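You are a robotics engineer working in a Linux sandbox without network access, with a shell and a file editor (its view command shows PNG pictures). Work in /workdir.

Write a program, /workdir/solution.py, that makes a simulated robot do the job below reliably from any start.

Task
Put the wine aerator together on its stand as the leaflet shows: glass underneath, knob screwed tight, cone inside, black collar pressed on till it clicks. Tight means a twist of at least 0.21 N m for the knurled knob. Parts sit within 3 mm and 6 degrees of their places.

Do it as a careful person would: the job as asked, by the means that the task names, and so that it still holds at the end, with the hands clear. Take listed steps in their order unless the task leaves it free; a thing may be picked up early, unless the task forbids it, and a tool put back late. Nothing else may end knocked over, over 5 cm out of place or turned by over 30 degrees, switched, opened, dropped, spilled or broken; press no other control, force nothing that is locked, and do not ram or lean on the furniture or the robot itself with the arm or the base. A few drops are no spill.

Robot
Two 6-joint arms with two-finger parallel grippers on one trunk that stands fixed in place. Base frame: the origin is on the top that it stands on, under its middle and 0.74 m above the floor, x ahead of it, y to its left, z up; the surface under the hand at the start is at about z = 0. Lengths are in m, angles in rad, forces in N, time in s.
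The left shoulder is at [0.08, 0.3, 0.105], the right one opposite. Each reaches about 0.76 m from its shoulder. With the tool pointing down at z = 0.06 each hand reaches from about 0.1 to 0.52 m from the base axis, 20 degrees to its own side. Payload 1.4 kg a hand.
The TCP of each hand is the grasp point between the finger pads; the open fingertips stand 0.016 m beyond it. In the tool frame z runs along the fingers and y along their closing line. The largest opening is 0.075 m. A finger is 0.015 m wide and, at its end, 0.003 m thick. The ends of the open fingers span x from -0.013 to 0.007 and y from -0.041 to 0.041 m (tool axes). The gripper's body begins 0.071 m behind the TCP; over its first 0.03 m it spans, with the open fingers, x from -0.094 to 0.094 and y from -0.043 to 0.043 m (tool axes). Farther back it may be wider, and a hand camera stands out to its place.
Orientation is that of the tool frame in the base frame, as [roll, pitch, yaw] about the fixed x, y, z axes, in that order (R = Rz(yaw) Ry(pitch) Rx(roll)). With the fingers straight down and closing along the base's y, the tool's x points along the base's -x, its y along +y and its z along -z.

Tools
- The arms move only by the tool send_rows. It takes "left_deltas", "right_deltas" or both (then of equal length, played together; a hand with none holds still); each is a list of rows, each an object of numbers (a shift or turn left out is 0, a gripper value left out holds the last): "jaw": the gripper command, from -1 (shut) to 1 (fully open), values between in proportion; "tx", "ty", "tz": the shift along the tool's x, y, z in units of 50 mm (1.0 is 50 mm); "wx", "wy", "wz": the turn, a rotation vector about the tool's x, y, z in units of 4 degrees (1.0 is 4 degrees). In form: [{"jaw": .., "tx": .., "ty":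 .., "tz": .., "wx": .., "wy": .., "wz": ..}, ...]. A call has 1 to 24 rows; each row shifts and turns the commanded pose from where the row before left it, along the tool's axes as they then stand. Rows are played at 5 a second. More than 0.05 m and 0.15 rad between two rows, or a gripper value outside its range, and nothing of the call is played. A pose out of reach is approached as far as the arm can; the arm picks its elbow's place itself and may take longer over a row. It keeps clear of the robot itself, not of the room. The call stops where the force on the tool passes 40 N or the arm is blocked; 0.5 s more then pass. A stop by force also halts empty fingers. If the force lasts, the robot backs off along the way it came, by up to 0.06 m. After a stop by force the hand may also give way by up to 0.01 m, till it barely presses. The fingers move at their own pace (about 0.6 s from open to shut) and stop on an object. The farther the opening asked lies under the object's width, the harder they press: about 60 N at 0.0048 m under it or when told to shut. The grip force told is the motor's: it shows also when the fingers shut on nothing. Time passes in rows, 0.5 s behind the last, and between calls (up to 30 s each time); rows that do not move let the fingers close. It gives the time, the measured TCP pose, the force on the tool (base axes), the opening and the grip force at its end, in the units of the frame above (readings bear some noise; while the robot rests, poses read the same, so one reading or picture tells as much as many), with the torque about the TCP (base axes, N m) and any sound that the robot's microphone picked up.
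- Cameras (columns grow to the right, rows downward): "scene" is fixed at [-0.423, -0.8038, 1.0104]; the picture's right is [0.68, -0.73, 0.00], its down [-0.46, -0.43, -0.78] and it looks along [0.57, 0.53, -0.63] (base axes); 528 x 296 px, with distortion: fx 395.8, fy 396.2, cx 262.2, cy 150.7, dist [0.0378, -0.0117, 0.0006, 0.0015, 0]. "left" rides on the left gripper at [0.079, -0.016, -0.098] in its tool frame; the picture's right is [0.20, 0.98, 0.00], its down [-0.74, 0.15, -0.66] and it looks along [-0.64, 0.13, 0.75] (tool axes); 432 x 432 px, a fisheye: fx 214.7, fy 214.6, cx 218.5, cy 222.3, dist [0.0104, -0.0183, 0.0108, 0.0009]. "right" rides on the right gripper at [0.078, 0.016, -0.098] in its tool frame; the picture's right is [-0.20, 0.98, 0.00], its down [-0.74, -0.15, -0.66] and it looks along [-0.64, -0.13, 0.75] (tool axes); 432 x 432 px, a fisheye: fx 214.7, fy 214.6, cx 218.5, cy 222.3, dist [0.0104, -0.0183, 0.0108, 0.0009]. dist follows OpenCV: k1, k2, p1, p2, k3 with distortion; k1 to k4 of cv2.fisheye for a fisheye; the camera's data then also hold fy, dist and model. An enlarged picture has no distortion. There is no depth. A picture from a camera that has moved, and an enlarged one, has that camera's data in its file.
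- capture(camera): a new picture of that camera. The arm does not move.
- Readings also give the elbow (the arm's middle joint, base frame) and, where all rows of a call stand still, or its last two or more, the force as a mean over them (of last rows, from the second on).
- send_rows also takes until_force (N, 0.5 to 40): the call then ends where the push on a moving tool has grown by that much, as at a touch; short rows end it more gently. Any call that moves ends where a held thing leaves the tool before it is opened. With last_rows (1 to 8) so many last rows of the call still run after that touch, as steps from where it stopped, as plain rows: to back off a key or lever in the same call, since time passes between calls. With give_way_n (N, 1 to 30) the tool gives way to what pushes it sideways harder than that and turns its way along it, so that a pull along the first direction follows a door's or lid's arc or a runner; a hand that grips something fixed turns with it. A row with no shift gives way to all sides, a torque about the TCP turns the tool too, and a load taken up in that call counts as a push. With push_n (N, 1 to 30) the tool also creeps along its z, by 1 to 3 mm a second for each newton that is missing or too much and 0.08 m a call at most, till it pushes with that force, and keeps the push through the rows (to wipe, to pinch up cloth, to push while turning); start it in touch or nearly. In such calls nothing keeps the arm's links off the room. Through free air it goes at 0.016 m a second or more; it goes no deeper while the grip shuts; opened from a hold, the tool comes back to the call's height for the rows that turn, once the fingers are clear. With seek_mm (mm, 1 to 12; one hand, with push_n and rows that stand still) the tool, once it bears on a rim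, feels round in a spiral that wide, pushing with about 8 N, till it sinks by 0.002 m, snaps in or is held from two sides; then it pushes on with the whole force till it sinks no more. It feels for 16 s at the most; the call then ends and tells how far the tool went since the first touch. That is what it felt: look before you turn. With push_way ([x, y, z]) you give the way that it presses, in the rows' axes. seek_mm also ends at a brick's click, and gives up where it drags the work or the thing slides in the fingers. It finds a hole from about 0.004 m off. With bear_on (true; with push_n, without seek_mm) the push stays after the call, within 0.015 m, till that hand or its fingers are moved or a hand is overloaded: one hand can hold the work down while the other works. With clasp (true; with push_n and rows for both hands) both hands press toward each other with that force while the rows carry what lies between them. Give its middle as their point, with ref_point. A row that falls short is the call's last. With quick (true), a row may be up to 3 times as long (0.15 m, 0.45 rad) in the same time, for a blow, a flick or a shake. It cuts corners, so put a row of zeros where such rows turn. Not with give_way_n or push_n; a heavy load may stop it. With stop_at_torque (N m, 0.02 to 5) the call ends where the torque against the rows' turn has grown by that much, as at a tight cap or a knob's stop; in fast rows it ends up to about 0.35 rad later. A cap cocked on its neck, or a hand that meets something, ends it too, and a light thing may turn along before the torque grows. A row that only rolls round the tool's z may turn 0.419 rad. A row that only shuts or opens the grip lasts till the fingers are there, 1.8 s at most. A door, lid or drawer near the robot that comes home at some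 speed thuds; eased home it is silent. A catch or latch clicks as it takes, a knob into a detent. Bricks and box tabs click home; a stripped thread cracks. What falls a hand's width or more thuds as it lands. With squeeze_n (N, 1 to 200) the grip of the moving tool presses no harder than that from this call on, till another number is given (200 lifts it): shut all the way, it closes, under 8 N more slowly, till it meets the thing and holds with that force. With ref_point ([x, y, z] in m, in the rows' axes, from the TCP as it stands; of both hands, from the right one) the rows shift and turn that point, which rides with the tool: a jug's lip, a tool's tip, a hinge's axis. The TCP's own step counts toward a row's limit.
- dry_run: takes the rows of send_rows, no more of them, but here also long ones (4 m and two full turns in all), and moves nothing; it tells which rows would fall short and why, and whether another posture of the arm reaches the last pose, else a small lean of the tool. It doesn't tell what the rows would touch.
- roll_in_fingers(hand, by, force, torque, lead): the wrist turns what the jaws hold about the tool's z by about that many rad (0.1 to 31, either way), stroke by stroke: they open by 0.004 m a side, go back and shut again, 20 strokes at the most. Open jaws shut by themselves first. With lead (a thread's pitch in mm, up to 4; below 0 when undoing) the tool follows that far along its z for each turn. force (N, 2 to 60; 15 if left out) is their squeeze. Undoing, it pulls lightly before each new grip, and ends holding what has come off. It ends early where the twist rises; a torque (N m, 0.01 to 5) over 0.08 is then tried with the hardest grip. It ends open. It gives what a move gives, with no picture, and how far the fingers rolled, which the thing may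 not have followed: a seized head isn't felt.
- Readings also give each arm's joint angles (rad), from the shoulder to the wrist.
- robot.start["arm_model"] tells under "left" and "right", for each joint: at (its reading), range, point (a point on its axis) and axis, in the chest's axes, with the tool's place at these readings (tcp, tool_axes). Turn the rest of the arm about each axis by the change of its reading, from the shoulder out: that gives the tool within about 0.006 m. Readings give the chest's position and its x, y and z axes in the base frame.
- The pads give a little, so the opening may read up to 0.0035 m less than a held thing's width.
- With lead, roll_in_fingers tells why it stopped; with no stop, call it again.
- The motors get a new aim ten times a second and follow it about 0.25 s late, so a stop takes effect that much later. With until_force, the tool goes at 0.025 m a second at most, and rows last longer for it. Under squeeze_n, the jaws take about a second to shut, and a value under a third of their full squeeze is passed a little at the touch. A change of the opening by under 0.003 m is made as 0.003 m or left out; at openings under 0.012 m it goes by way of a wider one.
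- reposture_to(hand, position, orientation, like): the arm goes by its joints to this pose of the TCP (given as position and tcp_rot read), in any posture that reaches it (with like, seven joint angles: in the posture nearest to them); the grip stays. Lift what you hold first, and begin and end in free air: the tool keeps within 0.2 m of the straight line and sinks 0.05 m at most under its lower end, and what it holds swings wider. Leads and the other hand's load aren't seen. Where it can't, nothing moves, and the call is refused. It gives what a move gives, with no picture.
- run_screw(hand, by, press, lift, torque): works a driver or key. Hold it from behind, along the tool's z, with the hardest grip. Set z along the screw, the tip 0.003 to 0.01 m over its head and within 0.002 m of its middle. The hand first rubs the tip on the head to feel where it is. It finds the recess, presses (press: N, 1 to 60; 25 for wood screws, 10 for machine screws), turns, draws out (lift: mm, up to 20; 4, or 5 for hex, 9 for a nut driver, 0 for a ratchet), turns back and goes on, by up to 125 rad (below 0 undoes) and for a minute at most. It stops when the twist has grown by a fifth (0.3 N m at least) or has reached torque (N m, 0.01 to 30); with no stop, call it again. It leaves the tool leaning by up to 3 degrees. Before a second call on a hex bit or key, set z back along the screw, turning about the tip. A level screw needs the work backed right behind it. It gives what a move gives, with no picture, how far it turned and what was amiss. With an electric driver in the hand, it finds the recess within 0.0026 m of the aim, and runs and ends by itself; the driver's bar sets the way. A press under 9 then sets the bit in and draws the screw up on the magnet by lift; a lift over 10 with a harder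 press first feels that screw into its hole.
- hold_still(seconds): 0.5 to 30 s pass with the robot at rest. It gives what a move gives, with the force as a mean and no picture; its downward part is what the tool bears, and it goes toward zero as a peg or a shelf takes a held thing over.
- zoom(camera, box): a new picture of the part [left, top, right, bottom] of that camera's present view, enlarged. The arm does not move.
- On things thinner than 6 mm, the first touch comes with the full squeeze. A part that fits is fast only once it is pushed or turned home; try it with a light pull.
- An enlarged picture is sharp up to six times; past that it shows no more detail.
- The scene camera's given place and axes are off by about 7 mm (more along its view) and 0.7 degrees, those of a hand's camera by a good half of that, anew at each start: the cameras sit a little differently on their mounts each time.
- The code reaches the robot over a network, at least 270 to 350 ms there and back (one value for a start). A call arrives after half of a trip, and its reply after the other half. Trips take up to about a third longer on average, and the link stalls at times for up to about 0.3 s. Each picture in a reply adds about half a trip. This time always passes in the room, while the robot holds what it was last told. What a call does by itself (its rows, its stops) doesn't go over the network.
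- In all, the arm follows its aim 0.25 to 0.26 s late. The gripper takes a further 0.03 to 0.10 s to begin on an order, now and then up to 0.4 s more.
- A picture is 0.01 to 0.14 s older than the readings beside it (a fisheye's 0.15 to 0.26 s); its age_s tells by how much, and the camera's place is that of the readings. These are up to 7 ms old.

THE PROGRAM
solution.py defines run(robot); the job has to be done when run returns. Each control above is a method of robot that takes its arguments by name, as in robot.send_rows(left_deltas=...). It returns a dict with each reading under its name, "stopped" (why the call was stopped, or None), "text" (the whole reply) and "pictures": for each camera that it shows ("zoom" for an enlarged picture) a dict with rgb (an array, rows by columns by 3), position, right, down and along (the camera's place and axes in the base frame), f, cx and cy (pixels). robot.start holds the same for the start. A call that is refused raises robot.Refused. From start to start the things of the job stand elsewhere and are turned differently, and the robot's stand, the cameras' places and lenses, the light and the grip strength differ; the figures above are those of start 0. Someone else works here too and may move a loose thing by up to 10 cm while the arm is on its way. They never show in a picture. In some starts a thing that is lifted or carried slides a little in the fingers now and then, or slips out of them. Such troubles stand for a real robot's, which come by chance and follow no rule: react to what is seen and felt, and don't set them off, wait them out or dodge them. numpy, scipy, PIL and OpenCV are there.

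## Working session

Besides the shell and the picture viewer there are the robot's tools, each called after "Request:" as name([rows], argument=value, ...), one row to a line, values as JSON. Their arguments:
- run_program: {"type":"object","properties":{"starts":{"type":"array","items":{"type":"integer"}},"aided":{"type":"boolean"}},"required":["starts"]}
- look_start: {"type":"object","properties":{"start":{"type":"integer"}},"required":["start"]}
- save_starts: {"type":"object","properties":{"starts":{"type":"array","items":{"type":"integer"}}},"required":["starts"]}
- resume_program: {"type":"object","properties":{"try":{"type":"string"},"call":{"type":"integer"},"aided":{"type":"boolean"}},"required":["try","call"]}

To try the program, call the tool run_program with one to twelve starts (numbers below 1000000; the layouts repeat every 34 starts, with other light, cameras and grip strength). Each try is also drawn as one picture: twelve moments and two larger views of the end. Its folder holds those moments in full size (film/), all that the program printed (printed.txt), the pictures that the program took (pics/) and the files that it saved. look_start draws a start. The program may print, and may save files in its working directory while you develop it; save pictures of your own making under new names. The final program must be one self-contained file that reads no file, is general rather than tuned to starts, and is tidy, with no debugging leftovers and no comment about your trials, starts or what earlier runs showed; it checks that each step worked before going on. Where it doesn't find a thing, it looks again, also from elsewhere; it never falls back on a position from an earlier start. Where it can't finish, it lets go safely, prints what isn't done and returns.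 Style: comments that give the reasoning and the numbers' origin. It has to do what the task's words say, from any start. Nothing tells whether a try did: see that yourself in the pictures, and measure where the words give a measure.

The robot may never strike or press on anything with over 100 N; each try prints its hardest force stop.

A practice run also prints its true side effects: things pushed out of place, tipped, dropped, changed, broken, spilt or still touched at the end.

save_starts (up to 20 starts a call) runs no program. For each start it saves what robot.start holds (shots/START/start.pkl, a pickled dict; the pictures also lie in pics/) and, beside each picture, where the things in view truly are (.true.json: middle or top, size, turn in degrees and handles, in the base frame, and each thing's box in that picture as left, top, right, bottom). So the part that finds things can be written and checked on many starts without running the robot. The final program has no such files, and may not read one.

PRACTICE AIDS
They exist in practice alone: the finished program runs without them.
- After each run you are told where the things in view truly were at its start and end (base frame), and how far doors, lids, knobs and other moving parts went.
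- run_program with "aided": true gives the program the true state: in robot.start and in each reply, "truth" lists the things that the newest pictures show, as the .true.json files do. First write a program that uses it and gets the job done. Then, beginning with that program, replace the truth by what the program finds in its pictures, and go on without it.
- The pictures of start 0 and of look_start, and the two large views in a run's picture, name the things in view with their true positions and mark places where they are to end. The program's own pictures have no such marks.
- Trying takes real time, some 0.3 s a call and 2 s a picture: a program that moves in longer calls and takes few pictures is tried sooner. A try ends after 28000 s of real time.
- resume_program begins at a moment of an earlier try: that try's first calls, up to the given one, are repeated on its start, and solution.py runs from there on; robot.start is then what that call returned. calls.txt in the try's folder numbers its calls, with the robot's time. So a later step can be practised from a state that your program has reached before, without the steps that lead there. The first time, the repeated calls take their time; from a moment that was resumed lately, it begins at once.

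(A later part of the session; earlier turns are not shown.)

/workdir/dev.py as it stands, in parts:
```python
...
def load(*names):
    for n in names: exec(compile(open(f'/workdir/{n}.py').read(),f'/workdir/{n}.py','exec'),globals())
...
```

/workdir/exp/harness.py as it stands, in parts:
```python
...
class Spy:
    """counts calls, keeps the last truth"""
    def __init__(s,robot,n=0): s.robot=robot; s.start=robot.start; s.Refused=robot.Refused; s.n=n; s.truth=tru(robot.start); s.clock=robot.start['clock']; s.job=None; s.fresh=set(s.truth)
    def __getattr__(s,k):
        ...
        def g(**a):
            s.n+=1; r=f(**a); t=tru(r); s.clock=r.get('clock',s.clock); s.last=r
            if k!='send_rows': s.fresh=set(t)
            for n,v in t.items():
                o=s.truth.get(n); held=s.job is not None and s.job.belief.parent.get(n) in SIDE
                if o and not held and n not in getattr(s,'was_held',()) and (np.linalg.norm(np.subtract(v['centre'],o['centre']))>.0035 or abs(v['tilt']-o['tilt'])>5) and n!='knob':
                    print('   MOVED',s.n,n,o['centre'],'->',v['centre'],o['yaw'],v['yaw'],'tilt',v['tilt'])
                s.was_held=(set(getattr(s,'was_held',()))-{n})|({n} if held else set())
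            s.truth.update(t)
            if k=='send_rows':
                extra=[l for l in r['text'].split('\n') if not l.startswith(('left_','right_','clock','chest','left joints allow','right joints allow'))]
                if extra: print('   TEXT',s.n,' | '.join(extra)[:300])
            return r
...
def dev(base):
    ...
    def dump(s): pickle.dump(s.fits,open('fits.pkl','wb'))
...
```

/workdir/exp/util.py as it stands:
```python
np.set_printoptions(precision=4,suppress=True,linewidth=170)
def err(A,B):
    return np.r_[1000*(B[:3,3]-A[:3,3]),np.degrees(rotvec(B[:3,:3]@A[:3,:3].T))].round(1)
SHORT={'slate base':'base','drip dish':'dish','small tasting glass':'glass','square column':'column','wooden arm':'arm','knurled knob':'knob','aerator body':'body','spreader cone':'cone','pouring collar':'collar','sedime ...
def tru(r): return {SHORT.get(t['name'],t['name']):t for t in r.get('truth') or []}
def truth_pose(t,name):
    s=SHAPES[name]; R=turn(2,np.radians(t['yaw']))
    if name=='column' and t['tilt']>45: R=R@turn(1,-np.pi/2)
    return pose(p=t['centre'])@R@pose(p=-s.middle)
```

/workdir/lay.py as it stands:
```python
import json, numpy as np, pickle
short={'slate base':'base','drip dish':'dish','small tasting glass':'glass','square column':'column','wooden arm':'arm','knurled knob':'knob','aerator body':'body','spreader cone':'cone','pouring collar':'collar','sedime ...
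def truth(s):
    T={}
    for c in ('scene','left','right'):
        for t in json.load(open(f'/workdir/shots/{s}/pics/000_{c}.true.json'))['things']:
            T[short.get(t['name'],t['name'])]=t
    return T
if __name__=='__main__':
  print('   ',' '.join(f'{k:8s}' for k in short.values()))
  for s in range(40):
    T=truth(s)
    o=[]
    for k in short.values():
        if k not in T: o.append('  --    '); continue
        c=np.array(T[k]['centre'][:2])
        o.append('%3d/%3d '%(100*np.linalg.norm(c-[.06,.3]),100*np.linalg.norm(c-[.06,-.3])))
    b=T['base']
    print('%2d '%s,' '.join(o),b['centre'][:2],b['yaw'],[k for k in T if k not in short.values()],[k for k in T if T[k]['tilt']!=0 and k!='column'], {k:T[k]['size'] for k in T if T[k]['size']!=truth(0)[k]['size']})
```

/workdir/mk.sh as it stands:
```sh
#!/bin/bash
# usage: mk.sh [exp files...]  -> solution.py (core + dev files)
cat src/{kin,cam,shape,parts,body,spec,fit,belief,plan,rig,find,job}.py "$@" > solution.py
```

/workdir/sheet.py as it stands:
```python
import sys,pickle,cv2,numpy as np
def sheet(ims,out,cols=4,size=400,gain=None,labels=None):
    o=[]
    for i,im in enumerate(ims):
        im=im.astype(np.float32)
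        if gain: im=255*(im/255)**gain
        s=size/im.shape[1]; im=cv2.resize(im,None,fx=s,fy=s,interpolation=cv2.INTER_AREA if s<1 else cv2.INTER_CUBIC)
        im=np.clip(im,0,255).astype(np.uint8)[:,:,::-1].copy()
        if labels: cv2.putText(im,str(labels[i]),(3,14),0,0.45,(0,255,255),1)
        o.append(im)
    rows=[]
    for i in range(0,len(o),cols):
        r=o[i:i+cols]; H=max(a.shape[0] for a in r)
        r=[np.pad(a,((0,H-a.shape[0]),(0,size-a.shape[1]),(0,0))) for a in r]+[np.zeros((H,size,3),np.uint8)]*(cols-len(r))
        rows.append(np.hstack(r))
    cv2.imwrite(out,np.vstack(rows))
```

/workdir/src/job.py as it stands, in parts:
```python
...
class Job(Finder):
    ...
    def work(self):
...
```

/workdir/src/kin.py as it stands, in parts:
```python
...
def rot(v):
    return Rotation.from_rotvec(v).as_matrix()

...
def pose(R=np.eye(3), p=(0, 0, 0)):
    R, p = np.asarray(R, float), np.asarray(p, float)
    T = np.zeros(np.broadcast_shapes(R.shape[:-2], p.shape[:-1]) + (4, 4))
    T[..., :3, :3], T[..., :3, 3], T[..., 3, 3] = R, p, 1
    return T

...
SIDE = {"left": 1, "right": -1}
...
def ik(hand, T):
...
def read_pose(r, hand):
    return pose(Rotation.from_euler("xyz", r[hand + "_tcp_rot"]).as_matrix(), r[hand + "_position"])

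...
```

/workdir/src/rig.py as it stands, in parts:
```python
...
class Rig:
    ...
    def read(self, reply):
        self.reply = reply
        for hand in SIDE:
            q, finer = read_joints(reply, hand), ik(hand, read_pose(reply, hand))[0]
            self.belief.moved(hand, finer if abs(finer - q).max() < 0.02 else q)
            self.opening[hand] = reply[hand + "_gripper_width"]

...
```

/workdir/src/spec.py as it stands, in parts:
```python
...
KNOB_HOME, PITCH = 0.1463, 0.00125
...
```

Request:
run_program(starts=[0,2,3,4,5,6,7,8], aided=true)

```text
start 0: the program ran to its end; ended at 1 s after 1 calls; force stops 0; side effects: none; picture: runs/028_start0/film.png
truly, at the start (base frame, m): slate base middle [0.355, 0.024, 0.03], turned -62.0 degrees; drip dish middle [0.272, 0.314, 0.009], turned 172.0 degrees; small tasting glass middle [0.368, -0.24, 0.037], turned -19.0 degrees; square column middle [0.171, 0.145, 0.01], turned 90.0 degrees; wooden arm middle [0.175, -0.076, 0.008], turned -15.0 degrees; aerator body middle [0.202, -0.16, 0.043], turned -178.0 degrees; spreader cone middle [0.561, -0.203, 0.023], turned 127.0 degrees; sediment sieve middle [0.348, -0.128, 0.012], turned 177.0 degrees; knurled knob middle [0.112, 0.18, 0.011], turned -41.0 degrees; pouring collar middle [0.414, -0.45, 0.022], turned -85.0 degrees; wine aerator leaflet middle [0.573, 0.307, 0.133], turned -91.0 degrees
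truly, at the end (base frame, m): slate base middle [0.355, 0.024, 0.03], turned -62.0 degrees; drip dish middle [0.272, 0.314, 0.009], turned 172.0 degrees; small tasting glass middle [0.368, -0.24, 0.037], turned -19.0 degrees; square column middle [0.171, 0.145, 0.01], turned 90.0 degrees; wooden arm middle [0.175, -0.076, 0.008], turned -15.0 degrees; aerator body middle [0.202, -0.16, 0.043], turned -178.0 degrees; spreader cone middle [0.561, -0.203, 0.023], turned 127.0 degrees; sediment sieve middle [0.348, -0.128, 0.012], turned 177.0 degrees; knurled knob middle [0.112, 0.18, 0.011], turned -41.0 degrees; pouring collar middle [0.414, -0.45, 0.022], turned -85.0 degrees; wine aerator leaflet middle [0.573, 0.307, 0.133], turned -91.0 degrees
      fit0@0 left left q=0.49 m=5.9 n=162 move [-5.2 -2.5  6.4 -0.1  0.1  0. ] vs truth 
      fit1@0 right right q=0.57 m=1.6 n=162 move [ 1.1  4.1  1.8  0.1 -0.   0.1] vs truth 
Traceback (most recent call last):
  File "solution.py", line 1661, in run
    try: j.work()
         ~~~~~~^^
  File "solution.py", line 1544, in work
    self.survey()
    ~~~~~~~~~~~^^
  File "solution.py", line 1636, in survey
    if n in j.belief.local: j.look('scene',[n])
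                            ~~~~~~^^^^^^^^^^^^^
  File "solution.py", line 1214, in look
    view = self.picture(camera, (P[:, None] + margin * np.vstack([np.eye(3), -np.eye(3)])).reshape(-1, 3))
  File "solution.py", line 1161, in picture
    picture = self.call("zoom", camera=camera, box=box)["pictures"]["zoom"]
              ~~~~~~~~~^^^^^^^^^^^^^^^^^^^^^^^^^^^^^^^^
  File "solution.py", line 1074, in call
    reply = getattr(self.robot, control)(**arguments)
  File "solution.py", line 1584, in g
    if o and not held and n not in getattr(s,'was_held',()) and (np.linalg.norm(np.subtract(v['centre'],o['centre']))>.0035 or abs(v['tilt']-o['tilt'])>5) and n!='knob':
                          ^^^^^^^^^^^^^^^^^^^^^^^^^^^^^^^^^
TypeError: argument of type 'function' is not iterable
  1    0s cpu   1 DONE []

start 2: the program ran to its end; ended at 1 s after 1 calls; force stops 0; side effects: none; picture: runs/028_start2/film.png
truly, at the start (base frame, m): slate base middle [0.379, -0.008, 0.03], turned -113.0 degrees; drip dish middle [0.395, 0.273, 0.009], turned 125.0 degrees; small tasting glass middle [0.234, -0.03, 0.037], turned -146.0 degrees; square column middle [0.304, 0.265, 0.01], turned 79.0 degrees; wooden arm middle [0.102, 0.128, 0.008], turned 133.0 degrees; aerator body middle [0.417, -0.373, 0.043], turned 73.0 degrees; spreader cone middle [0.344, -0.174, 0.023], turned 169.0 degrees; sediment sieve middle [0.464, -0.254, 0.012], turned 127.0 degrees; knurled knob middle [0.418, 0.164, 0.011], turned -24.0 degrees; pouring collar middle [0.168, -0.291, 0.022], turned 147.0 degrees; wine aerator leaflet middle [0.625, 0.308, 0.133], turned -89.0 degrees
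truly, at the end (base frame, m): slate base middle [0.379, -0.008, 0.03], turned -113.0 degrees; drip dish middle [0.395, 0.273, 0.009], turned 125.0 degrees; small tasting glass middle [0.234, -0.03, 0.037], turned -146.0 degrees; square column middle [0.304, 0.265, 0.01], turned 79.0 degrees; wooden arm middle [0.102, 0.128, 0.008], turned 133.0 degrees; aerator body middle [0.417, -0.373, 0.043], turned 73.0 degrees; spreader cone middle [0.344, -0.174, 0.023], turned 169.0 degrees; sediment sieve middle [0.464, -0.254, 0.012], turned 127.0 degrees; knurled knob middle [0.418, 0.164, 0.011], turned -24.0 degrees; pouring collar middle [0.168, -0.291, 0.022], turned 147.0 degrees; wine aerator leaflet middle [0.625, 0.308, 0.133], turned -89.0 degrees
      fit0@0 left left q=0.56 m=1.3 n=162 move [ 3.7  0.   1.5 -0.1 -0.1 -0. ] vs truth 
      fit1@0 right right q=0.45 m=2.5 n=162 move [-3.6 -1.7  3.5 -0.3  0.   0.1] vs truth 
Traceback (most recent call last):
  File "solution.py", line 1661, in run
    try: j.work()
         ~~~~~~^^
  File "solution.py", line 1544, in work
    self.survey()
    ~~~~~~~~~~~^^
  File "solution.py", line 1636, in survey
    if n in j.belief.local: j.look('scene',[n])
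                            ~~~~~~^^^^^^^^^^^^^
  File "solution.py", line 1214, in look
    view = self.picture(camera, (P[:, None] + margin * np.vstack([np.eye(3), -np.eye(3)])).reshape(-1, 3))
  File "solution.py", line 1161, in picture
    picture = self.call("zoom", camera=camera, box=box)["pictures"]["zoom"]
              ~~~~~~~~~^^^^^^^^^^^^^^^^^^^^^^^^^^^^^^^^
  File "solution.py", line 1074, in call
    reply = getattr(self.robot, control)(**arguments)
  File "solution.py", line 1584, in g
    if o and not held and n not in getattr(s,'was_held',()) and (np.linalg.norm(np.subtract(v['centre'],o['centre']))>.0035 or abs(v['tilt']-o['tilt'])>5) and n!='knob':
                          ^^^^^^^^^^^^^^^^^^^^^^^^^^^^^^^^^
TypeError: argument of type 'function' is not iterable
  1    0s cpu   1 DONE []

start 3: the program ran to its end; ended at 1 s after 1 calls; force stops 0; side effects: none; picture: runs/028_start3/film.png
truly, at the start (base frame, m): slate base middle [0.175, 0.039, 0.03], turned -90.0 degrees; drip dish middle [0.371, 0.154, 0.009], turned -173.0 degrees; small tasting glass middle [0.36, -0.301, 0.037], turned -81.0 degrees; square column middle [0.261, 0.284, 0.01], turned 128.0 degrees; wooden arm middle [0.37, 0.297, 0.008], turned -98.0 degrees; aerator body middle [0.3, -0.102, 0.043], turned -141.0 degrees; spreader cone middle [0.286, -0.257, 0.023], turned 11.0 degrees; sediment sieve middle [0.214, -0.418, 0.012], turned 107.0 degrees; knurled knob middle [0.246, -0.188, 0.011], turned -121.0 degrees; pouring collar middle [0.39, -0.073, 0.022], turned 154.0 degrees; wine aerator leaflet middle [0.642, 0.263, 0.133], turned -85.0 degrees
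truly, at the end (base frame, m): slate base middle [0.175, 0.039, 0.03], turned -90.0 degrees; drip dish middle [0.371, 0.154, 0.009], turned -173.0 degrees; small tasting glass middle [0.36, -0.301, 0.037], turned -81.0 degrees; square column middle [0.261, 0.284, 0.01], turned 128.0 degrees; wooden arm middle [0.37, 0.297, 0.008], turned -98.0 degrees; aerator body middle [0.3, -0.102, 0.043], turned -141.0 degrees; spreader cone middle [0.286, -0.257, 0.023], turned 11.0 degrees; sediment sieve middle [0.214, -0.418, 0.012], turned 107.0 degrees; knurled knob middle [0.246, -0.188, 0.011], turned -121.0 degrees; pouring collar middle [0.39, -0.073, 0.022], turned 154.0 degrees; wine aerator leaflet middle [0.642, 0.263, 0.133], turned -85.0 degrees
      fit0@0 left left q=0.60 m=0.3 n=162 move [-0.1 -1.2  1.1 -0.1  0.  -0.1] vs truth 
      fit1@0 right right q=0.53 m=2.4 n=162 move [ 1.9  0.5 -4.8 -0.2 -0.   0.1] vs truth 
Traceback (most recent call last):
  File "solution.py", line 1661, in run
    try: j.work()
         ~~~~~~^^
  File "solution.py", line 1544, in work
    self.survey()
    ~~~~~~~~~~~^^
  File "solution.py", line 1636, in survey
    if n in j.belief.local: j.look('scene',[n])
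                            ~~~~~~^^^^^^^^^^^^^
  File "solution.py", line 1214, in look
    view = self.picture(camera, (P[:, None] + margin * np.vstack([np.eye(3), -np.eye(3)])).reshape(-1, 3))
  File "solution.py", line 1161, in picture
    picture = self.call("zoom", camera=camera, box=box)["pictures"]["zoom"]
              ~~~~~~~~~^^^^^^^^^^^^^^^^^^^^^^^^^^^^^^^^
  File "solution.py", line 1074, in call
    reply = getattr(self.robot, control)(**arguments)
  File "solution.py", line 1584, in g
    if o and not held and n not in getattr(s,'was_held',()) and (np.linalg.norm(np.subtract(v['centre'],o['centre']))>.0035 or abs(v['tilt']-o['tilt'])>5) and n!='knob':
                          ^^^^^^^^^^^^^^^^^^^^^^^^^^^^^^^^^
TypeError: argument of type 'function' is not iterable
  1    0s cpu   1 DONE []

start 4: the program ran to its end; ended at 1 s after 1 calls; force stops 0; side effects: none; picture: runs/028_start4/film.png
truly, at the start (base frame, m): slate base middle [0.199, -0.025, 0.03], turned -18.0 degrees; drip dish middle [0.427, 0.238, 0.009], turned 130.0 degrees; small tasting glass middle [0.364, 0.045, 0.037], turned 154.0 degrees; square column middle [0.154, 0.219, 0.01], turned 107.0 degrees; wooden arm middle [0.259, 0.234, 0.008], turned -99.0 degrees; aerator body middle [0.438, -0.174, 0.043], turned -66.0 degrees; spreader cone middle [0.293, -0.184, 0.023], turned -3.0 degrees; sediment sieve middle [0.572, -0.2, 0.012], turned 13.0 degrees; knurled knob middle [0.379, 0.116, 0.011], turned 64.0 degrees; pouring collar middle [0.359, -0.077, 0.022], turned -157.0 degrees; wine aerator leaflet middle [0.636, 0.292, 0.133], turned -98.0 degrees
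truly, at the end (base frame, m): slate base middle [0.199, -0.025, 0.03], turned -18.0 degrees; drip dish middle [0.427, 0.238, 0.009], turned 130.0 degrees; small tasting glass middle [0.364, 0.045, 0.037], turned 154.0 degrees; square column middle [0.154, 0.219, 0.01], turned 107.0 degrees; wooden arm middle [0.259, 0.234, 0.008], turned -99.0 degrees; aerator body middle [0.438, -0.174, 0.043], turned -66.0 degrees; spreader cone middle [0.293, -0.184, 0.023], turned -3.0 degrees; sediment sieve middle [0.572, -0.2, 0.012], turned 13.0 degrees; knurled knob middle [0.379, 0.116, 0.011], turned 64.0 degrees; pouring collar middle [0.359, -0.077, 0.022], turned -157.0 degrees; wine aerator leaflet middle [0.636, 0.292, 0.133], turned -98.0 degrees
      fit0@0 left left q=0.60 m=1.2 n=162 move [-3.7 -0.4 -1.3  0.1  0.  -0. ] vs truth 
      fit1@0 right right q=0.47 m=1.9 n=162 move [-4.8  0.3  0.9  0.   0.1  0.1] vs truth 
Traceback (most recent call last):
  File "solution.py", line 1661, in run
    try: j.work()
         ~~~~~~^^
  File "solution.py", line 1544, in work
    self.survey()
    ~~~~~~~~~~~^^
  File "solution.py", line 1636, in survey
    if n in j.belief.local: j.look('scene',[n])
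                            ~~~~~~^^^^^^^^^^^^^
  File "solution.py", line 1214, in look
    view = self.picture(camera, (P[:, None] + margin * np.vstack([np.eye(3), -np.eye(3)])).reshape(-1, 3))
  File "solution.py", line 1161, in picture
    picture = self.call("zoom", camera=camera, box=box)["pictures"]["zoom"]
              ~~~~~~~~~^^^^^^^^^^^^^^^^^^^^^^^^^^^^^^^^
  File "solution.py", line 1074, in call
    reply = getattr(self.robot, control)(**arguments)
  File "solution.py", line 1584, in g
    if o and not held and n not in getattr(s,'was_held',()) and (np.linalg.norm(np.subtract(v['centre'],o['centre']))>.0035 or abs(v['tilt']-o['tilt'])>5) and n!='knob':
                          ^^^^^^^^^^^^^^^^^^^^^^^^^^^^^^^^^
TypeError: argument of type 'function' is not iterable
  1    0s cpu   1 DONE []

start 5: the program ran to its end; ended at 1 s after 1 calls; force stops 0; side effects: none; picture: runs/028_start5/film.png
truly, at the start (base frame, m): slate base middle [0.319, -0.006, 0.03], turned -1.0 degrees; drip dish middle [0.372, 0.372, 0.009], turned 138.0 degrees; small tasting glass middle [0.434, -0.308, 0.037], turned -79.0 degrees; square column middle [0.256, 0.236, 0.01], turned 87.0 degrees; wooden arm middle [0.066, 0.14, 0.008], turned -177.0 degrees; aerator body middle [0.271, -0.14, 0.043], turned -12.0 degrees; spreader cone middle [0.394, -0.392, 0.023], turned 148.0 degrees; sediment sieve middle [0.2, -0.238, 0.012], turned -145.0 degrees; knurled knob middle [0.131, 0.012, 0.011], turned -49.0 degrees; pouring collar middle [0.359, -0.126, 0.022], turned -87.0 degrees; wine aerator leaflet middle [0.581, 0.33, 0.133], turned -84.0 degrees
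truly, at the end (base frame, m): slate base middle [0.319, -0.006, 0.03], turned -1.0 degrees; drip dish middle [0.372, 0.372, 0.009], turned 138.0 degrees; small tasting glass middle [0.434, -0.308, 0.037], turned -79.0 degrees; square column middle [0.256, 0.236, 0.01], turned 87.0 degrees; wooden arm middle [0.066, 0.14, 0.008], turned -177.0 degrees; aerator body middle [0.271, -0.14, 0.043], turned -12.0 degrees; spreader cone middle [0.394, -0.392, 0.023], turned 148.0 degrees; sediment sieve middle [0.2, -0.238, 0.012], turned -145.0 degrees; knurled knob middle [0.131, 0.012, 0.011], turned -49.0 degrees; pouring collar middle [0.359, -0.126, 0.022], turned -87.0 degrees; wine aerator leaflet middle [0.581, 0.33, 0.133], turned -84.0 degrees
      fit0@0 left left q=0.51 m=1.2 n=162 move [ 3.4  0.3 -1.2 -0.1 -0.1 -0.1] vs truth 
      fit1@0 right right q=0.50 m=2.2 n=162 move [-1.6 -1.8  4.7  0.1 -0.  -0. ] vs truth 
Traceback (most recent call last):
  File "solution.py", line 1661, in run
    try: j.work()
         ~~~~~~^^
  File "solution.py", line 1544, in work
    self.survey()
    ~~~~~~~~~~~^^
  File "solution.py", line 1636, in survey
    if n in j.belief.local: j.look('scene',[n])
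                            ~~~~~~^^^^^^^^^^^^^
  File "solution.py", line 1214, in look
    view = self.picture(camera, (P[:, None] + margin * np.vstack([np.eye(3), -np.eye(3)])).reshape(-1, 3))
  File "solution.py", line 1161, in picture
    picture = self.call("zoom", camera=camera, box=box)["pictures"]["zoom"]
              ~~~~~~~~~^^^^^^^^^^^^^^^^^^^^^^^^^^^^^^^^
  File "solution.py", line 1074, in call
    reply = getattr(self.robot, control)(**arguments)
  File "solution.py", line 1584, in g
    if o and not held and n not in getattr(s,'was_held',()) and (np.linalg.norm(np.subtract(v['centre'],o['centre']))>.0035 or abs(v['tilt']-o['tilt'])>5) and n!='knob':
                          ^^^^^^^^^^^^^^^^^^^^^^^^^^^^^^^^^
TypeError: argument of type 'function' is not iterable
  1    0s cpu   1 DONE []

start 6: the program ran to its end; ended at 1 s after 1 calls; force stops 0; side effects: none; picture: runs/028_start6/film.png
truly, at the start (base frame, m): slate base middle [0.238, -0.046, 0.03], turned -167.0 degrees; drip dish middle [0.312, 0.097, 0.009], turned 52.0 degrees; small tasting glass middle [0.226, -0.224, 0.037], turned -66.0 degrees; square column middle [0.269, 0.285, 0.01], turned 124.0 degrees; wooden arm middle [0.431, 0.009, 0.008], turned 66.0 degrees; aerator body middle [0.267, -0.453, 0.043], turned 64.0 degrees; spreader cone middle [0.333, -0.163, 0.023], turned 50.0 degrees; sediment sieve middle [0.406, -0.145, 0.012], turned -177.0 degrees; knurled knob middle [0.362, 0.188, 0.011], turned -64.0 degrees; pouring collar middle [0.501, -0.297, 0.022], turned -13.0 degrees; wine aerator leaflet middle [0.629, 0.23, 0.133], turned -82.0 degrees
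truly, at the end (base frame, m): slate base middle [0.238, -0.046, 0.03], turned -167.0 degrees; drip dish middle [0.312, 0.097, 0.009], turned 52.0 degrees; small tasting glass middle [0.226, -0.224, 0.037], turned -66.0 degrees; square column middle [0.269, 0.285, 0.01], turned 124.0 degrees; wooden arm middle [0.431, 0.009, 0.008], turned 66.0 degrees; aerator body middle [0.267, -0.453, 0.043], turned 64.0 degrees; spreader cone middle [0.333, -0.163, 0.023], turned 50.0 degrees; sediment sieve middle [0.406, -0.145, 0.012], turned -177.0 degrees; knurled knob middle [0.362, 0.188, 0.011], turned -64.0 degrees; pouring collar middle [0.501, -0.297, 0.022], turned -13.0 degrees; wine aerator leaflet middle [0.629, 0.23, 0.133], turned -82.0 degrees
      fit0@0 left left q=0.60 m=0.7 n=162 move [-2.7 -0.3  0.8  0.2 -0.  -0. ] vs truth 
      fit1@0 right right q=0.53 m=0.8 n=162 move [-0.5 -3.   0.6 -0.2  0.  -0. ] vs truth 
Traceback (most recent call last):
  File "solution.py", line 1661, in run
    try: j.work()
         ~~~~~~^^
  File "solution.py", line 1544, in work
    self.survey()
    ~~~~~~~~~~~^^
  File "solution.py", line 1636, in survey
    if n in j.belief.local: j.look('scene',[n])
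                            ~~~~~~^^^^^^^^^^^^^
  File "solution.py", line 1214, in look
    view = self.picture(camera, (P[:, None] + margin * np.vstack([np.eye(3), -np.eye(3)])).reshape(-1, 3))
  File "solution.py", line 1161, in picture
    picture = self.call("zoom", camera=camera, box=box)["pictures"]["zoom"]
              ~~~~~~~~~^^^^^^^^^^^^^^^^^^^^^^^^^^^^^^^^
  File "solution.py", line 1074, in call
    reply = getattr(self.robot, control)(**arguments)
  File "solution.py", line 1584, in g
    if o and not held and n not in getattr(s,'was_held',()) and (np.linalg.norm(np.subtract(v['centre'],o['centre']))>.0035 or abs(v['tilt']-o['tilt'])>5) and n!='knob':
                          ^^^^^^^^^^^^^^^^^^^^^^^^^^^^^^^^^
TypeError: argument of type 'function' is not iterable
  1    0s cpu   1 DONE []

start 7: the program ran to its end; ended at 1 s after 1 calls; force stops 0; side effects: none; picture: runs/028_start7/film.png
truly, at the start (base frame, m): slate base middle [0.281, -0.061, 0.03], turned 147.0 degrees; drip dish middle [0.47, 0.02, 0.009], turned -118.0 degrees; small tasting glass middle [0.353, -0.227, 0.037], turned -79.0 degrees; square column middle [0.26, 0.133, 0.01], turned 90.0 degrees; wooden arm middle [0.341, 0.166, 0.008], turned -90.0 degrees; aerator body middle [0.519, -0.305, 0.043], turned -54.0 degrees; spreader cone middle [0.223, -0.239, 0.023], turned 68.0 degrees; sediment sieve middle [0.48, -0.173, 0.012], turned 37.0 degrees; knurled knob middle [0.126, 0.069, 0.011], turned -112.0 degrees; pouring collar middle [0.229, -0.452, 0.022], turned -46.0 degrees; wine aerator leaflet middle [0.657, 0.101, 0.133], turned -93.0 degrees
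truly, at the end (base frame, m): slate base middle [0.281, -0.061, 0.03], turned 147.0 degrees; drip dish middle [0.47, 0.02, 0.009], turned -118.0 degrees; small tasting glass middle [0.353, -0.227, 0.037], turned -79.0 degrees; square column middle [0.26, 0.133, 0.01], turned 90.0 degrees; wooden arm middle [0.341, 0.166, 0.008], turned -90.0 degrees; aerator body middle [0.519, -0.305, 0.043], turned -54.0 degrees; spreader cone middle [0.223, -0.239, 0.023], turned 68.0 degrees; sediment sieve middle [0.48, -0.173, 0.012], turned 37.0 degrees; knurled knob middle [0.126, 0.069, 0.011], turned -112.0 degrees; pouring collar middle [0.229, -0.452, 0.022], turned -46.0 degrees; wine aerator leaflet middle [0.657, 0.101, 0.133], turned -93.0 degrees
      fit0@0 left left q=0.47 m=5.8 n=162 move [ 5.9 -0.3 -5.8 -0.3 -0.  -0. ] vs truth 
      fit1@0 right right q=0.53 m=2.7 n=162 move [ 2.6  3.6  3.8  0.1 -0.   0. ] vs truth 
Traceback (most recent call last):
  File "solution.py", line 1661, in run
    try: j.work()
         ~~~~~~^^
  File "solution.py", line 1544, in work
    self.survey()
    ~~~~~~~~~~~^^
  File "solution.py", line 1636, in survey
    if n in j.belief.local: j.look('scene',[n])
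                            ~~~~~~^^^^^^^^^^^^^
  File "solution.py", line 1214, in look
    view = self.picture(camera, (P[:, None] + margin * np.vstack([np.eye(3), -np.eye(3)])).reshape(-1, 3))
  File "solution.py", line 1161, in picture
    picture = self.call("zoom", camera=camera, box=box)["pictures"]["zoom"]
              ~~~~~~~~~^^^^^^^^^^^^^^^^^^^^^^^^^^^^^^^^
  File "solution.py", line 1074, in call
    reply = getattr(self.robot, control)(**arguments)
  File "solution.py", line 1584, in g
    if o and not held and n not in getattr(s,'was_held',()) and (np.linalg.norm(np.subtract(v['centre'],o['centre']))>.0035 or abs(v['tilt']-o['tilt'])>5) and n!='knob':
                          ^^^^^^^^^^^^^^^^^^^^^^^^^^^^^^^^^
TypeError: argument of type 'function' is not iterable
  1    0s cpu   1 DONE []

start 8: the program ran to its end; ended at 1 s after 1 calls; force stops 0; side effects: none; picture: runs/028_start8/film.png
truly, at the start (base frame, m): slate base middle [0.275, 0.017, 0.03], turned -70.0 degrees; drip dish middle [0.432, 0.452, 0.009], turned 110.0 degrees; small tasting glass middle [0.443, 0.008, 0.037], turned -134.0 degrees; square column middle [0.257, 0.333, 0.01], turned 98.0 degrees; wooden arm middle [0.435, 0.271, 0.008], turned 109.0 degrees; aerator body middle [0.515, -0.095, 0.043], turned 114.0 degrees; spreader cone middle [0.173, -0.236, 0.023], turned 130.0 degrees; sediment sieve middle [0.427, -0.236, 0.012], turned 26.0 degrees; knurled knob middle [0.467, 0.163, 0.011], turned 73.0 degrees; pouring collar middle [0.418, -0.13, 0.022], turned 119.0 degrees; wine aerator leaflet middle [0.621, 0.397, 0.133], turned -93.0 degrees
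truly, at the end (base frame, m): slate base middle [0.275, 0.017, 0.03], turned -70.0 degrees; drip dish middle [0.432, 0.452, 0.009], turned 110.0 degrees; small tasting glass middle [0.443, 0.008, 0.037], turned -134.0 degrees; square column middle [0.257, 0.333, 0.01], turned 98.0 degrees; wooden arm middle [0.435, 0.271, 0.008], turned 109.0 degrees; aerator body middle [0.515, -0.095, 0.043], turned 114.0 degrees; spreader cone middle [0.173, -0.236, 0.023], turned 130.0 degrees; sediment sieve middle [0.427, -0.236, 0.012], turned 26.0 degrees; knurled knob middle [0.467, 0.163, 0.011], turned 73.0 degrees; pouring collar middle [0.418, -0.13, 0.022], turned 119.0 degrees; wine aerator leaflet middle [0.621, 0.397, 0.133], turned -93.0 degrees
      fit0@0 left left q=0.55 m=2.6 n=162 move [ 2.1 -4.3  3.1 -0.2 -0.  -0.1] vs truth 
      fit1@0 right right q=0.49 m=2.0 n=162 move [ 3.7  2.5 -1.4 -0.1 -0.1  0.2] vs truth 
Traceback (most recent call last):
  File "solution.py", line 1661, in run
    try: j.work()
         ~~~~~~^^
  File "solution.py", line 1544, in work
    self.survey()
    ~~~~~~~~~~~^^
  File "solution.py", line 1636, in survey
    if n in j.belief.local: j.look('scene',[n])
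                            ~~~~~~^^^^^^^^^^^^^
  File "solution.py", line 1214, in look
    view = self.picture(camera, (P[:, None] + margin * np.vstack([np.eye(3), -np.eye(3)])).reshape(-1, 3))
  File "solution.py", line 1161, in picture
    picture = self.call("zoom", camera=camera, box=box)["pictures"]["zoom"]
              ~~~~~~~~~^^^^^^^^^^^^^^^^^^^^^^^^^^^^^^^^
  File "solution.py", line 1074, in call
    reply = getattr(self.robot, control)(**arguments)
  File "solution.py", line 1584, in g
    if o and not held and n not in getattr(s,'was_held',()) and (np.linalg.norm(np.subtract(v['centre'],o['centre']))>.0035 or abs(v['tilt']-o['tilt'])>5) and n!='knob':
                          ^^^^^^^^^^^^^^^^^^^^^^^^^^^^^^^^^
TypeError: argument of type 'function' is not iterable
  1    0s cpu   1 DONE []
```

```bash
cd /workdir && export OMP_NUM_THREADS=1 OPENBLAS_NUM_THREADS=1; rm -rf runs/028_*; python - <<'E'
s=open('exp/harness.py').read()
s=s.replace("s.job=None; s.fresh=set(s.truth)","s.job=None; s.fresh=set(s.truth); s.was_held=set(); s.last=None")
s=s.replace("getattr(s,'was_held',())","s.was_held")
s+='''
def logged(f):
    """run f with all prints going to log.txt; print only a digest"""
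    import sys,io
    out=sys.stdout; sys.stdout=open('log.txt','w',buffering=1)
    try: f()
    except Exception: traceback.print_exc(file=sys.stdout)
    sys.stdout.close(); sys.stdout=out
    L=open('log.txt').read().split('\\n')
    print('\\n'.join(l[:130] for l in [l for l in L[:-3] if l.startswith(('Trouble',))][:4]+L[-3:]))
'''
open('exp/harness.py','w').write(s)
E
cat > exp/e12.py <<'E'
def run(robot):
    class J(Aided,Job): pass
    def f():
        j=dev(J)(Spy(robot)); j.robot.job=j
        try: j.work()
        finally: j.say('DONE',j.done); j.dump()
    logged(f)
E
cat > mock.py <<'E'
"""kinematic stand-in without pictures: catches python errors and planning gaps in the job's flow"""
from dev import *
import lay,sys,time
load('exp/harness')
class Fake:
    class Refused(Exception): pass
    def __init__(s,n):
        s.start=pickle.load(open(f'shots/{n}/start.pkl','rb')); s.r={k:v for k,v in s.start.items() if k!='pictures'}; s.r['text']=''; s.r['stopped']=None
        T=lay.truth(n)
        for k in (n+34,n-34):
            if 0<=k<40: T={**lay.truth(k),**T}
        if n==13: T['sieve']=dict(lay.truth(0)['sieve'],centre=[.4,-.35,.012])
        if n==25: T['body']=dict(lay.truth(0)['body'],centre=[.35,-.32,.043])
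        s.start['truth']=list(T.values()); s.T={h:read_pose(s.r,h) for h in SIDE}
    def send_rows(s,left_deltas=None,right_deltas=None,**k):
        h='left' if left_deltas else 'right'; rows=left_deltas or right_deltas; s.r=dict(s.r); s.r['clock']+=.2*len(rows)+.85; s.r['text']=''
        for w in rows:
            s.T[h]=s.T[h]@pose(rot(np.radians(4)*np.array([w.get(a,0) for a in ('wx','wy','wz')])),.05*np.array([w.get(a,0) for a in ('tx','ty','tz')]))
            if 'jaw' in w: s.r[h+'_gripper_width']=(w['jaw']+1)*.0375 if w['jaw']>-1 else s.job.grip[h].width-.001
        s.r[h+'_position']=s.T[h][:3,3]; s.r[h+'_tcp_rot']=Rotation.from_matrix(s.T[h][:3,:3]).as_euler('xyz'); q=ik(h,s.T[h])[0]
        s.r[h+'_joint angles']=[q[0],q[1],0,q[2],q[3],q[4]+np.pi/2,q[5]]
        b=s.job.belief; s.r[h+'_wrist_torque']=[0,0,.5*(b.parent['knob']=='column' and b.local['knob'][2,3]<KNOB_HOME)]
        if b.parent['collar'] in SIDE: s.r['text']='heard: snap'
        return s.r
    def capture(s,camera): s.r['clock']+=.5; return dict(s.r,pictures=s.start['pictures'])
    def zoom(s,camera,box): s.r['clock']+=.5; return dict(s.r,pictures={'zoom':s.start['pictures'][camera]})
class J(Aided,Job):
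    pics=0
    def measure(s,view,name,shape=None): return True
    def picture(s,*a): s.pics+=1; return super().picture(*a)
    def say(s,*a):
        if V: print(s.robot.n,*a)
V='-v' in sys.argv
for n in [int(a) for a in sys.argv[1:] if a!='-v']:
    f=Fake(n); j=J(Spy(f)); f.job=j; t=time.time(); Spy.__getattr__.__globals__['print']=lambda *a,**k: None if a[0]=='   TEXT' else sys.stdout.write(' '.join(map(str,a))+'\n')
    j.work(); print(n,len(j.done),'calls',j.robot.n,'pics',j.pics,'clock',round(f.r['clock']),'cpu',round(time.time()-t))
E
python mock.py 0 1 9
```

```text
Traceback (most recent call last):
  File "/workdir/mock.py", line 27, in <module>
    class J(Aided,Job):
            ^^^^^
NameError: name 'Aided' is not defined
```

```bash
cd /workdir && export OMP_NUM_THREADS=1 OPENBLAS_NUM_THREADS=1; sed -i "s#^load('exp/harness')#exec(open('exp/harness.py').read())#; s#Spy.__getattr__.__globals__\['print'\]=.*##" mock.py; sed -i 's/if extra: print/if any(extra): print/' exp/harness.py; python mock.py 0 1 9
```

```text
   TEXT 433 heard: snap
   TEXT 435 heard: snap
   TEXT 436 heard: snap
   TEXT 440 heard: snap
   TEXT 442 heard: snap
   TEXT 444 heard: snap
   TEXT 446 heard: snap
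   TEXT 447 heard: snap
0 9 calls 481 pics 163 clock 1207 cpu 12
   TEXT 569 heard: snap
   TEXT 571 heard: snap
   TEXT 572 heard: snap
   TEXT 576 heard: snap
   TEXT 578 heard: snap
   TEXT 580 heard: snap
   TEXT 582 heard: snap
   TEXT 583 heard: snap
1 9 calls 615 pics 203 clock 1433 cpu 16
   TEXT 491 heard: snap
   TEXT 493 heard: snap
   TEXT 494 heard: snap
   TEXT 499 heard: snap
   TEXT 501 heard: snap
   TEXT 503 heard: snap
   TEXT 505 heard: snap
   TEXT 506 heard: snap
9 9 calls 538 pics 185 clock 1343 cpu 19
```

```bash
cd /workdir && sed -i "s/if b.parent\['collar'\] in SIDE: s.r\['text'\]='heard: snap'/if b.parent['collar'] in SIDE: s.job.heard='snap'/" mock.py; ./mk.sh exp/util.py exp/harness.py exp/e12.py
```

```text
(no output)
```

Request:
run_program(starts=[0,2,3,4,5,6], aided=true)

```text
start 0: the program ran to its end; ended at 1670 s after 628 calls; force stops 0; side effects: aer spreader is still touched; picture: runs/029_start0/film.png
truly, at the start (base frame, m): slate base middle [0.355, 0.024, 0.03], turned -62.0 degrees; drip dish middle [0.272, 0.314, 0.009], turned 172.0 degrees; small tasting glass middle [0.368, -0.24, 0.037], turned -19.0 degrees; square column middle [0.171, 0.145, 0.01], turned 90.0 degrees; wooden arm middle [0.175, -0.076, 0.008], turned -15.0 degrees; aerator body middle [0.202, -0.16, 0.043], turned -178.0 degrees; spreader cone middle [0.561, -0.203, 0.023], turned 127.0 degrees; sediment sieve middle [0.348, -0.128, 0.012], turned 177.0 degrees; knurled knob middle [0.112, 0.18, 0.011], turned -41.0 degrees; pouring collar middle [0.414, -0.45, 0.022], turned -85.0 degrees; wine aerator leaflet middle [0.573, 0.307, 0.133], turned -91.0 degrees
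truly, at the end (base frame, m): slate base middle [0.342, 0.025, 0.03], turned -77.0 degrees; drip dish middle [0.352, -0.014, 0.029], turned 114.0 degrees; small tasting glass middle [0.355, -0.013, 0.061], turned -6.0 degrees; square column middle [0.331, 0.073, 0.1], turned -77.0 degrees; wooden arm middle [0.343, 0.025, 0.158], turned -77.0 degrees; aerator body middle [0.353, -0.015, 0.159], turned -158.0 degrees; spreader cone middle [0.365, -0.382, 0.429], turned 101.0 degrees; sediment sieve middle [0.348, -0.128, 0.012], turned 177.0 degrees; knurled knob middle [0.332, 0.073, 0.178], turned -133.0 degrees; pouring collar middle [0.414, -0.45, 0.022], turned -85.0 degrees; wine aerator leaflet middle [0.573, 0.307, 0.133], turned -91.0 degrees
Trouble with the knob: the knob is not where it was
Trouble with the cone: the cone stands on the rim of its seat
Trouble with the cone: the cone stands on the rim of its seat
Trouble with the cone: the cone stands on the rim of its seat
Trouble with the cone: the cone stands on the rim of its seat
628 1670s cpu  76 DONE ['dish', 'glass', 'column', 'arm', 'knob', 'body']

start 2: the program ran to its end; ended at 1316 s after 487 calls; force stops 0; side effects: none; picture: runs/029_start2/film.png
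truly, at the start (base frame, m): slate base middle [0.379, -0.008, 0.03], turned -113.0 degrees; drip dish middle [0.395, 0.273, 0.009], turned 125.0 degrees; small tasting glass middle [0.234, -0.03, 0.037], turned -146.0 degrees; square column middle [0.304, 0.265, 0.01], turned 79.0 degrees; wooden arm middle [0.102, 0.128, 0.008], turned 133.0 degrees; aerator body middle [0.417, -0.373, 0.043], turned 73.0 degrees; spreader cone middle [0.344, -0.174, 0.023], turned 169.0 degrees; sediment sieve middle [0.464, -0.254, 0.012], turned 127.0 degrees; knurled knob middle [0.418, 0.164, 0.011], turned -24.0 degrees; pouring collar middle [0.168, -0.291, 0.022], turned 147.0 degrees; wine aerator leaflet middle [0.625, 0.308, 0.133], turned -89.0 degrees
truly, at the end (base frame, m): slate base middle [0.348, 0.019, 0.03], turned -151.0 degrees; drip dish middle [0.313, -0.001, 0.029], turned 39.0 degrees; small tasting glass middle [0.314, -0.003, 0.061], turned 161.0 degrees; square column middle [0.392, 0.043, 0.1], turned -61.0 degrees; wooden arm middle [0.349, 0.02, 0.158], turned -152.0 degrees; aerator body middle [0.417, -0.373, 0.043], turned 73.0 degrees; spreader cone middle [0.344, -0.174, 0.023], turned 169.0 degrees; sediment sieve middle [0.464, -0.254, 0.012], turned 127.0 degrees; knurled knob middle [0.391, 0.043, 0.177], turned -89.0 degrees; pouring collar middle [0.168, -0.291, 0.022], turned 147.0 degrees; wine aerator leaflet middle [0.625, 0.308, 0.133], turned -89.0 degrees
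Trouble with the knob: the arm is not where it was
                                                                   ^^^^^^^^^^^^^^^^^^^^^^^^^^^^^
RuntimeError: tumbled

start 3: the program ran to its end; ended at 10555 s after 4292 calls; force stops 0; side effects: none; picture: runs/029_start3/film.png
truly, at the start (base frame, m): slate base middle [0.175, 0.039, 0.03], turned -90.0 degrees; drip dish middle [0.371, 0.154, 0.009], turned -173.0 degrees; small tasting glass middle [0.36, -0.301, 0.037], turned -81.0 degrees; square column middle [0.261, 0.284, 0.01], turned 128.0 degrees; wooden arm middle [0.37, 0.297, 0.008], turned -98.0 degrees; aerator body middle [0.3, -0.102, 0.043], turned -141.0 degrees; spreader cone middle [0.286, -0.257, 0.023], turned 11.0 degrees; sediment sieve middle [0.214, -0.418, 0.012], turned 107.0 degrees; knurled knob middle [0.246, -0.188, 0.011], turned -121.0 degrees; pouring collar middle [0.39, -0.073, 0.022], turned 154.0 degrees; wine aerator leaflet middle [0.642, 0.263, 0.133], turned -85.0 degrees
truly, at the end (base frame, m): slate base middle [0.191, 0.024, 0.03], turned -110.0 degrees; drip dish middle [0.178, -0.014, 0.029], turned 119.0 degrees; small tasting glass middle [0.18, -0.013, 0.061], turned -31.0 degrees; square column middle [0.208, 0.071, 0.1], turned -21.0 degrees; wooden arm middle [0.19, 0.025, 0.158], turned -112.0 degrees; aerator body middle [0.3, -0.102, 0.043], turned -141.0 degrees; spreader cone middle [0.286, -0.257, 0.023], turned 11.0 degrees; sediment sieve middle [0.214, -0.418, 0.012], turned 107.0 degrees; knurled knob middle [0.208, 0.071, 0.177], turned 112.0 degrees; wine aerator leaflet middle [0.642, 0.263, 0.133], turned -85.0 degrees
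Trouble with the column: the column is not where it was
Trouble with the arm: the arm stands on the rim of its seat
Trouble with the arm: the arm is not where it was
Trouble with the knob: the knob does not get tight
Trouble with the knob: the knob does not get tight
4292 10555s cpu 398 DONE ['dish', 'glass', 'column', 'arm']

start 4: the program ran to its end; ended at 1671 s after 663 calls; force stops 0; side effects: aer spreader is still touched; picture: runs/029_start4/film.png
truly, at the start (base frame, m): slate base middle [0.199, -0.025, 0.03], turned -18.0 degrees; drip dish middle [0.427, 0.238, 0.009], turned 130.0 degrees; small tasting glass middle [0.364, 0.045, 0.037], turned 154.0 degrees; square column middle [0.154, 0.219, 0.01], turned 107.0 degrees; wooden arm middle [0.259, 0.234, 0.008], turned -99.0 degrees; aerator body middle [0.438, -0.174, 0.043], turned -66.0 degrees; spreader cone middle [0.293, -0.184, 0.023], turned -3.0 degrees; sediment sieve middle [0.572, -0.2, 0.012], turned 13.0 degrees; knurled knob middle [0.379, 0.116, 0.011], turned 64.0 degrees; pouring collar middle [0.359, -0.077, 0.022], turned -157.0 degrees; wine aerator leaflet middle [0.636, 0.292, 0.133], turned -98.0 degrees
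truly, at the end (base frame, m): slate base middle [0.199, -0.023, 0.03], turned -21.0 degrees; drip dish middle [0.237, -0.037, 0.029], turned 70.0 degrees; small tasting glass middle [0.238, -0.038, 0.061], turned 129.0 degrees; square column middle [0.153, -0.005, 0.1], turned -111.0 degrees; wooden arm middle [0.199, -0.024, 0.158], turned -22.0 degrees; aerator body middle [0.237, -0.04, 0.159], turned -38.0 degrees; spreader cone middle [0.376, 0.384, 0.309], turned 58.0 degrees; sediment sieve middle [0.572, -0.2, 0.012], turned 13.0 degrees; knurled knob middle [0.153, -0.006, 0.178], turned -1.0 degrees; pouring collar middle [0.359, -0.077, 0.022], turned -157.0 degrees; wine aerator leaflet middle [0.636, 0.292, 0.133], turned -98.0 degrees
Trouble with the cone: the cone stands on the rim of its seat
Trouble with the cone: the cone stands on the rim of its seat
Trouble with the cone: the cone stands on the rim of its seat
Trouble with the cone: the cone stands on the rim of its seat
Trouble with the cone: the cone stands on the rim of its seat
663 1671s cpu  86 DONE ['dish', 'glass', 'column', 'arm', 'knob', 'body']

start 5: the program ran to its end; ended at 1690 s after 707 calls; force stops 1, the hardest at 41 N; side effects: aer bowl is still touched; picture: runs/029_start5/film.png
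truly, at the start (base frame, m): slate base middle [0.319, -0.006, 0.03], turned -1.0 degrees; drip dish middle [0.372, 0.372, 0.009], turned 138.0 degrees; small tasting glass middle [0.434, -0.308, 0.037], turned -79.0 degrees; square column middle [0.256, 0.236, 0.01], turned 87.0 degrees; wooden arm middle [0.066, 0.14, 0.008], turned -177.0 degrees; aerator body middle [0.271, -0.14, 0.043], turned -12.0 degrees; spreader cone middle [0.394, -0.392, 0.023], turned 148.0 degrees; sediment sieve middle [0.2, -0.238, 0.012], turned -145.0 degrees; knurled knob middle [0.131, 0.012, 0.011], turned -49.0 degrees; pouring collar middle [0.359, -0.126, 0.022], turned -87.0 degrees; wine aerator leaflet middle [0.581, 0.33, 0.133], turned -84.0 degrees
truly, at the end (base frame, m): slate base middle [0.319, -0.007, 0.03], turned -2.0 degrees; drip dish middle [0.359, -0.008, 0.029], turned 78.0 degrees; small tasting glass middle [0.36, -0.007, 0.061], turned -42.0 degrees; square column middle [0.269, -0.006, 0.1], turned -2.0 degrees; wooden arm middle [0.319, -0.009, 0.158], turned -3.0 degrees; aerator body middle [0.359, -0.012, 0.159], turned 10.0 degrees; spreader cone middle [0.36, -0.012, 0.192], turned -159.0 degrees; sediment sieve middle [0.2, -0.238, 0.012], turned -145.0 degrees; knurled knob middle [0.27, -0.006, 0.178], turned -89.0 degrees; pouring collar middle [0.369, -0.299, 0.414], turned -118.0 degrees; wine aerator leaflet middle [0.581, 0.33, 0.133], turned -84.0 degrees
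Trouble with the column: the column is not where it was
Trouble with the column: the column is not where it was
Trouble with the column: the column is not where it was
Trouble with the column: the column is not where it was
   TEXT 707 stops so far: 1, the hardest at 41 N
707 1690s cpu  92 DONE ['dish', 'glass', 'column', 'arm', 'knob', 'body', 'cone']

start 6: the program ran to its end; ended at 1849 s after 727 calls; force stops 0; side effects: aer bowl is still touched; picture: runs/029_start6/film.png
truly, at the start (base frame, m): slate base middle [0.238, -0.046, 0.03], turned -167.0 degrees; drip dish middle [0.312, 0.097, 0.009], turned 52.0 degrees; small tasting glass middle [0.226, -0.224, 0.037], turned -66.0 degrees; square column middle [0.269, 0.285, 0.01], turned 124.0 degrees; wooden arm middle [0.431, 0.009, 0.008], turned 66.0 degrees; aerator body middle [0.267, -0.453, 0.043], turned 64.0 degrees; spreader cone middle [0.333, -0.163, 0.023], turned 50.0 degrees; sediment sieve middle [0.406, -0.145, 0.012], turned -177.0 degrees; knurled knob middle [0.362, 0.188, 0.011], turned -64.0 degrees; pouring collar middle [0.501, -0.297, 0.022], turned -13.0 degrees; wine aerator leaflet middle [0.629, 0.23, 0.133], turned -82.0 degrees
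truly, at the end (base frame, m): slate base middle [0.238, -0.046, 0.03], turned -168.0 degrees; drip dish middle [0.199, -0.055, 0.029], turned 22.0 degrees; small tasting glass middle [0.2, -0.057, 0.061], turned -67.0 degrees; square column middle [0.286, -0.035, 0.1], turned -78.0 degrees; wooden arm middle [0.238, -0.045, 0.158], turned -168.0 degrees; aerator body middle [0.198, -0.054, 0.159], turned 163.0 degrees; spreader cone middle [0.198, -0.054, 0.192], turned 3.0 degrees; sediment sieve middle [0.406, -0.145, 0.012], turned -177.0 degrees; knurled knob middle [0.285, -0.035, 0.178], turned -81.0 degrees; pouring collar middle [0.347, -0.375, 0.439], turned -28.0 degrees
Trouble with the collar: the collar stands on the rim of its seat
Trouble with the collar: the collar stands on the rim of its seat
Trouble with the collar: the collar stands on the rim of its seat
Trouble with the collar: the collar stands on the rim of its seat
Trouble with the collar: the collar stands on the rim of its seat
727 1849s cpu  97 DONE ['dish', 'glass', 'column', 'arm', 'knob', 'body', 'cone']
```

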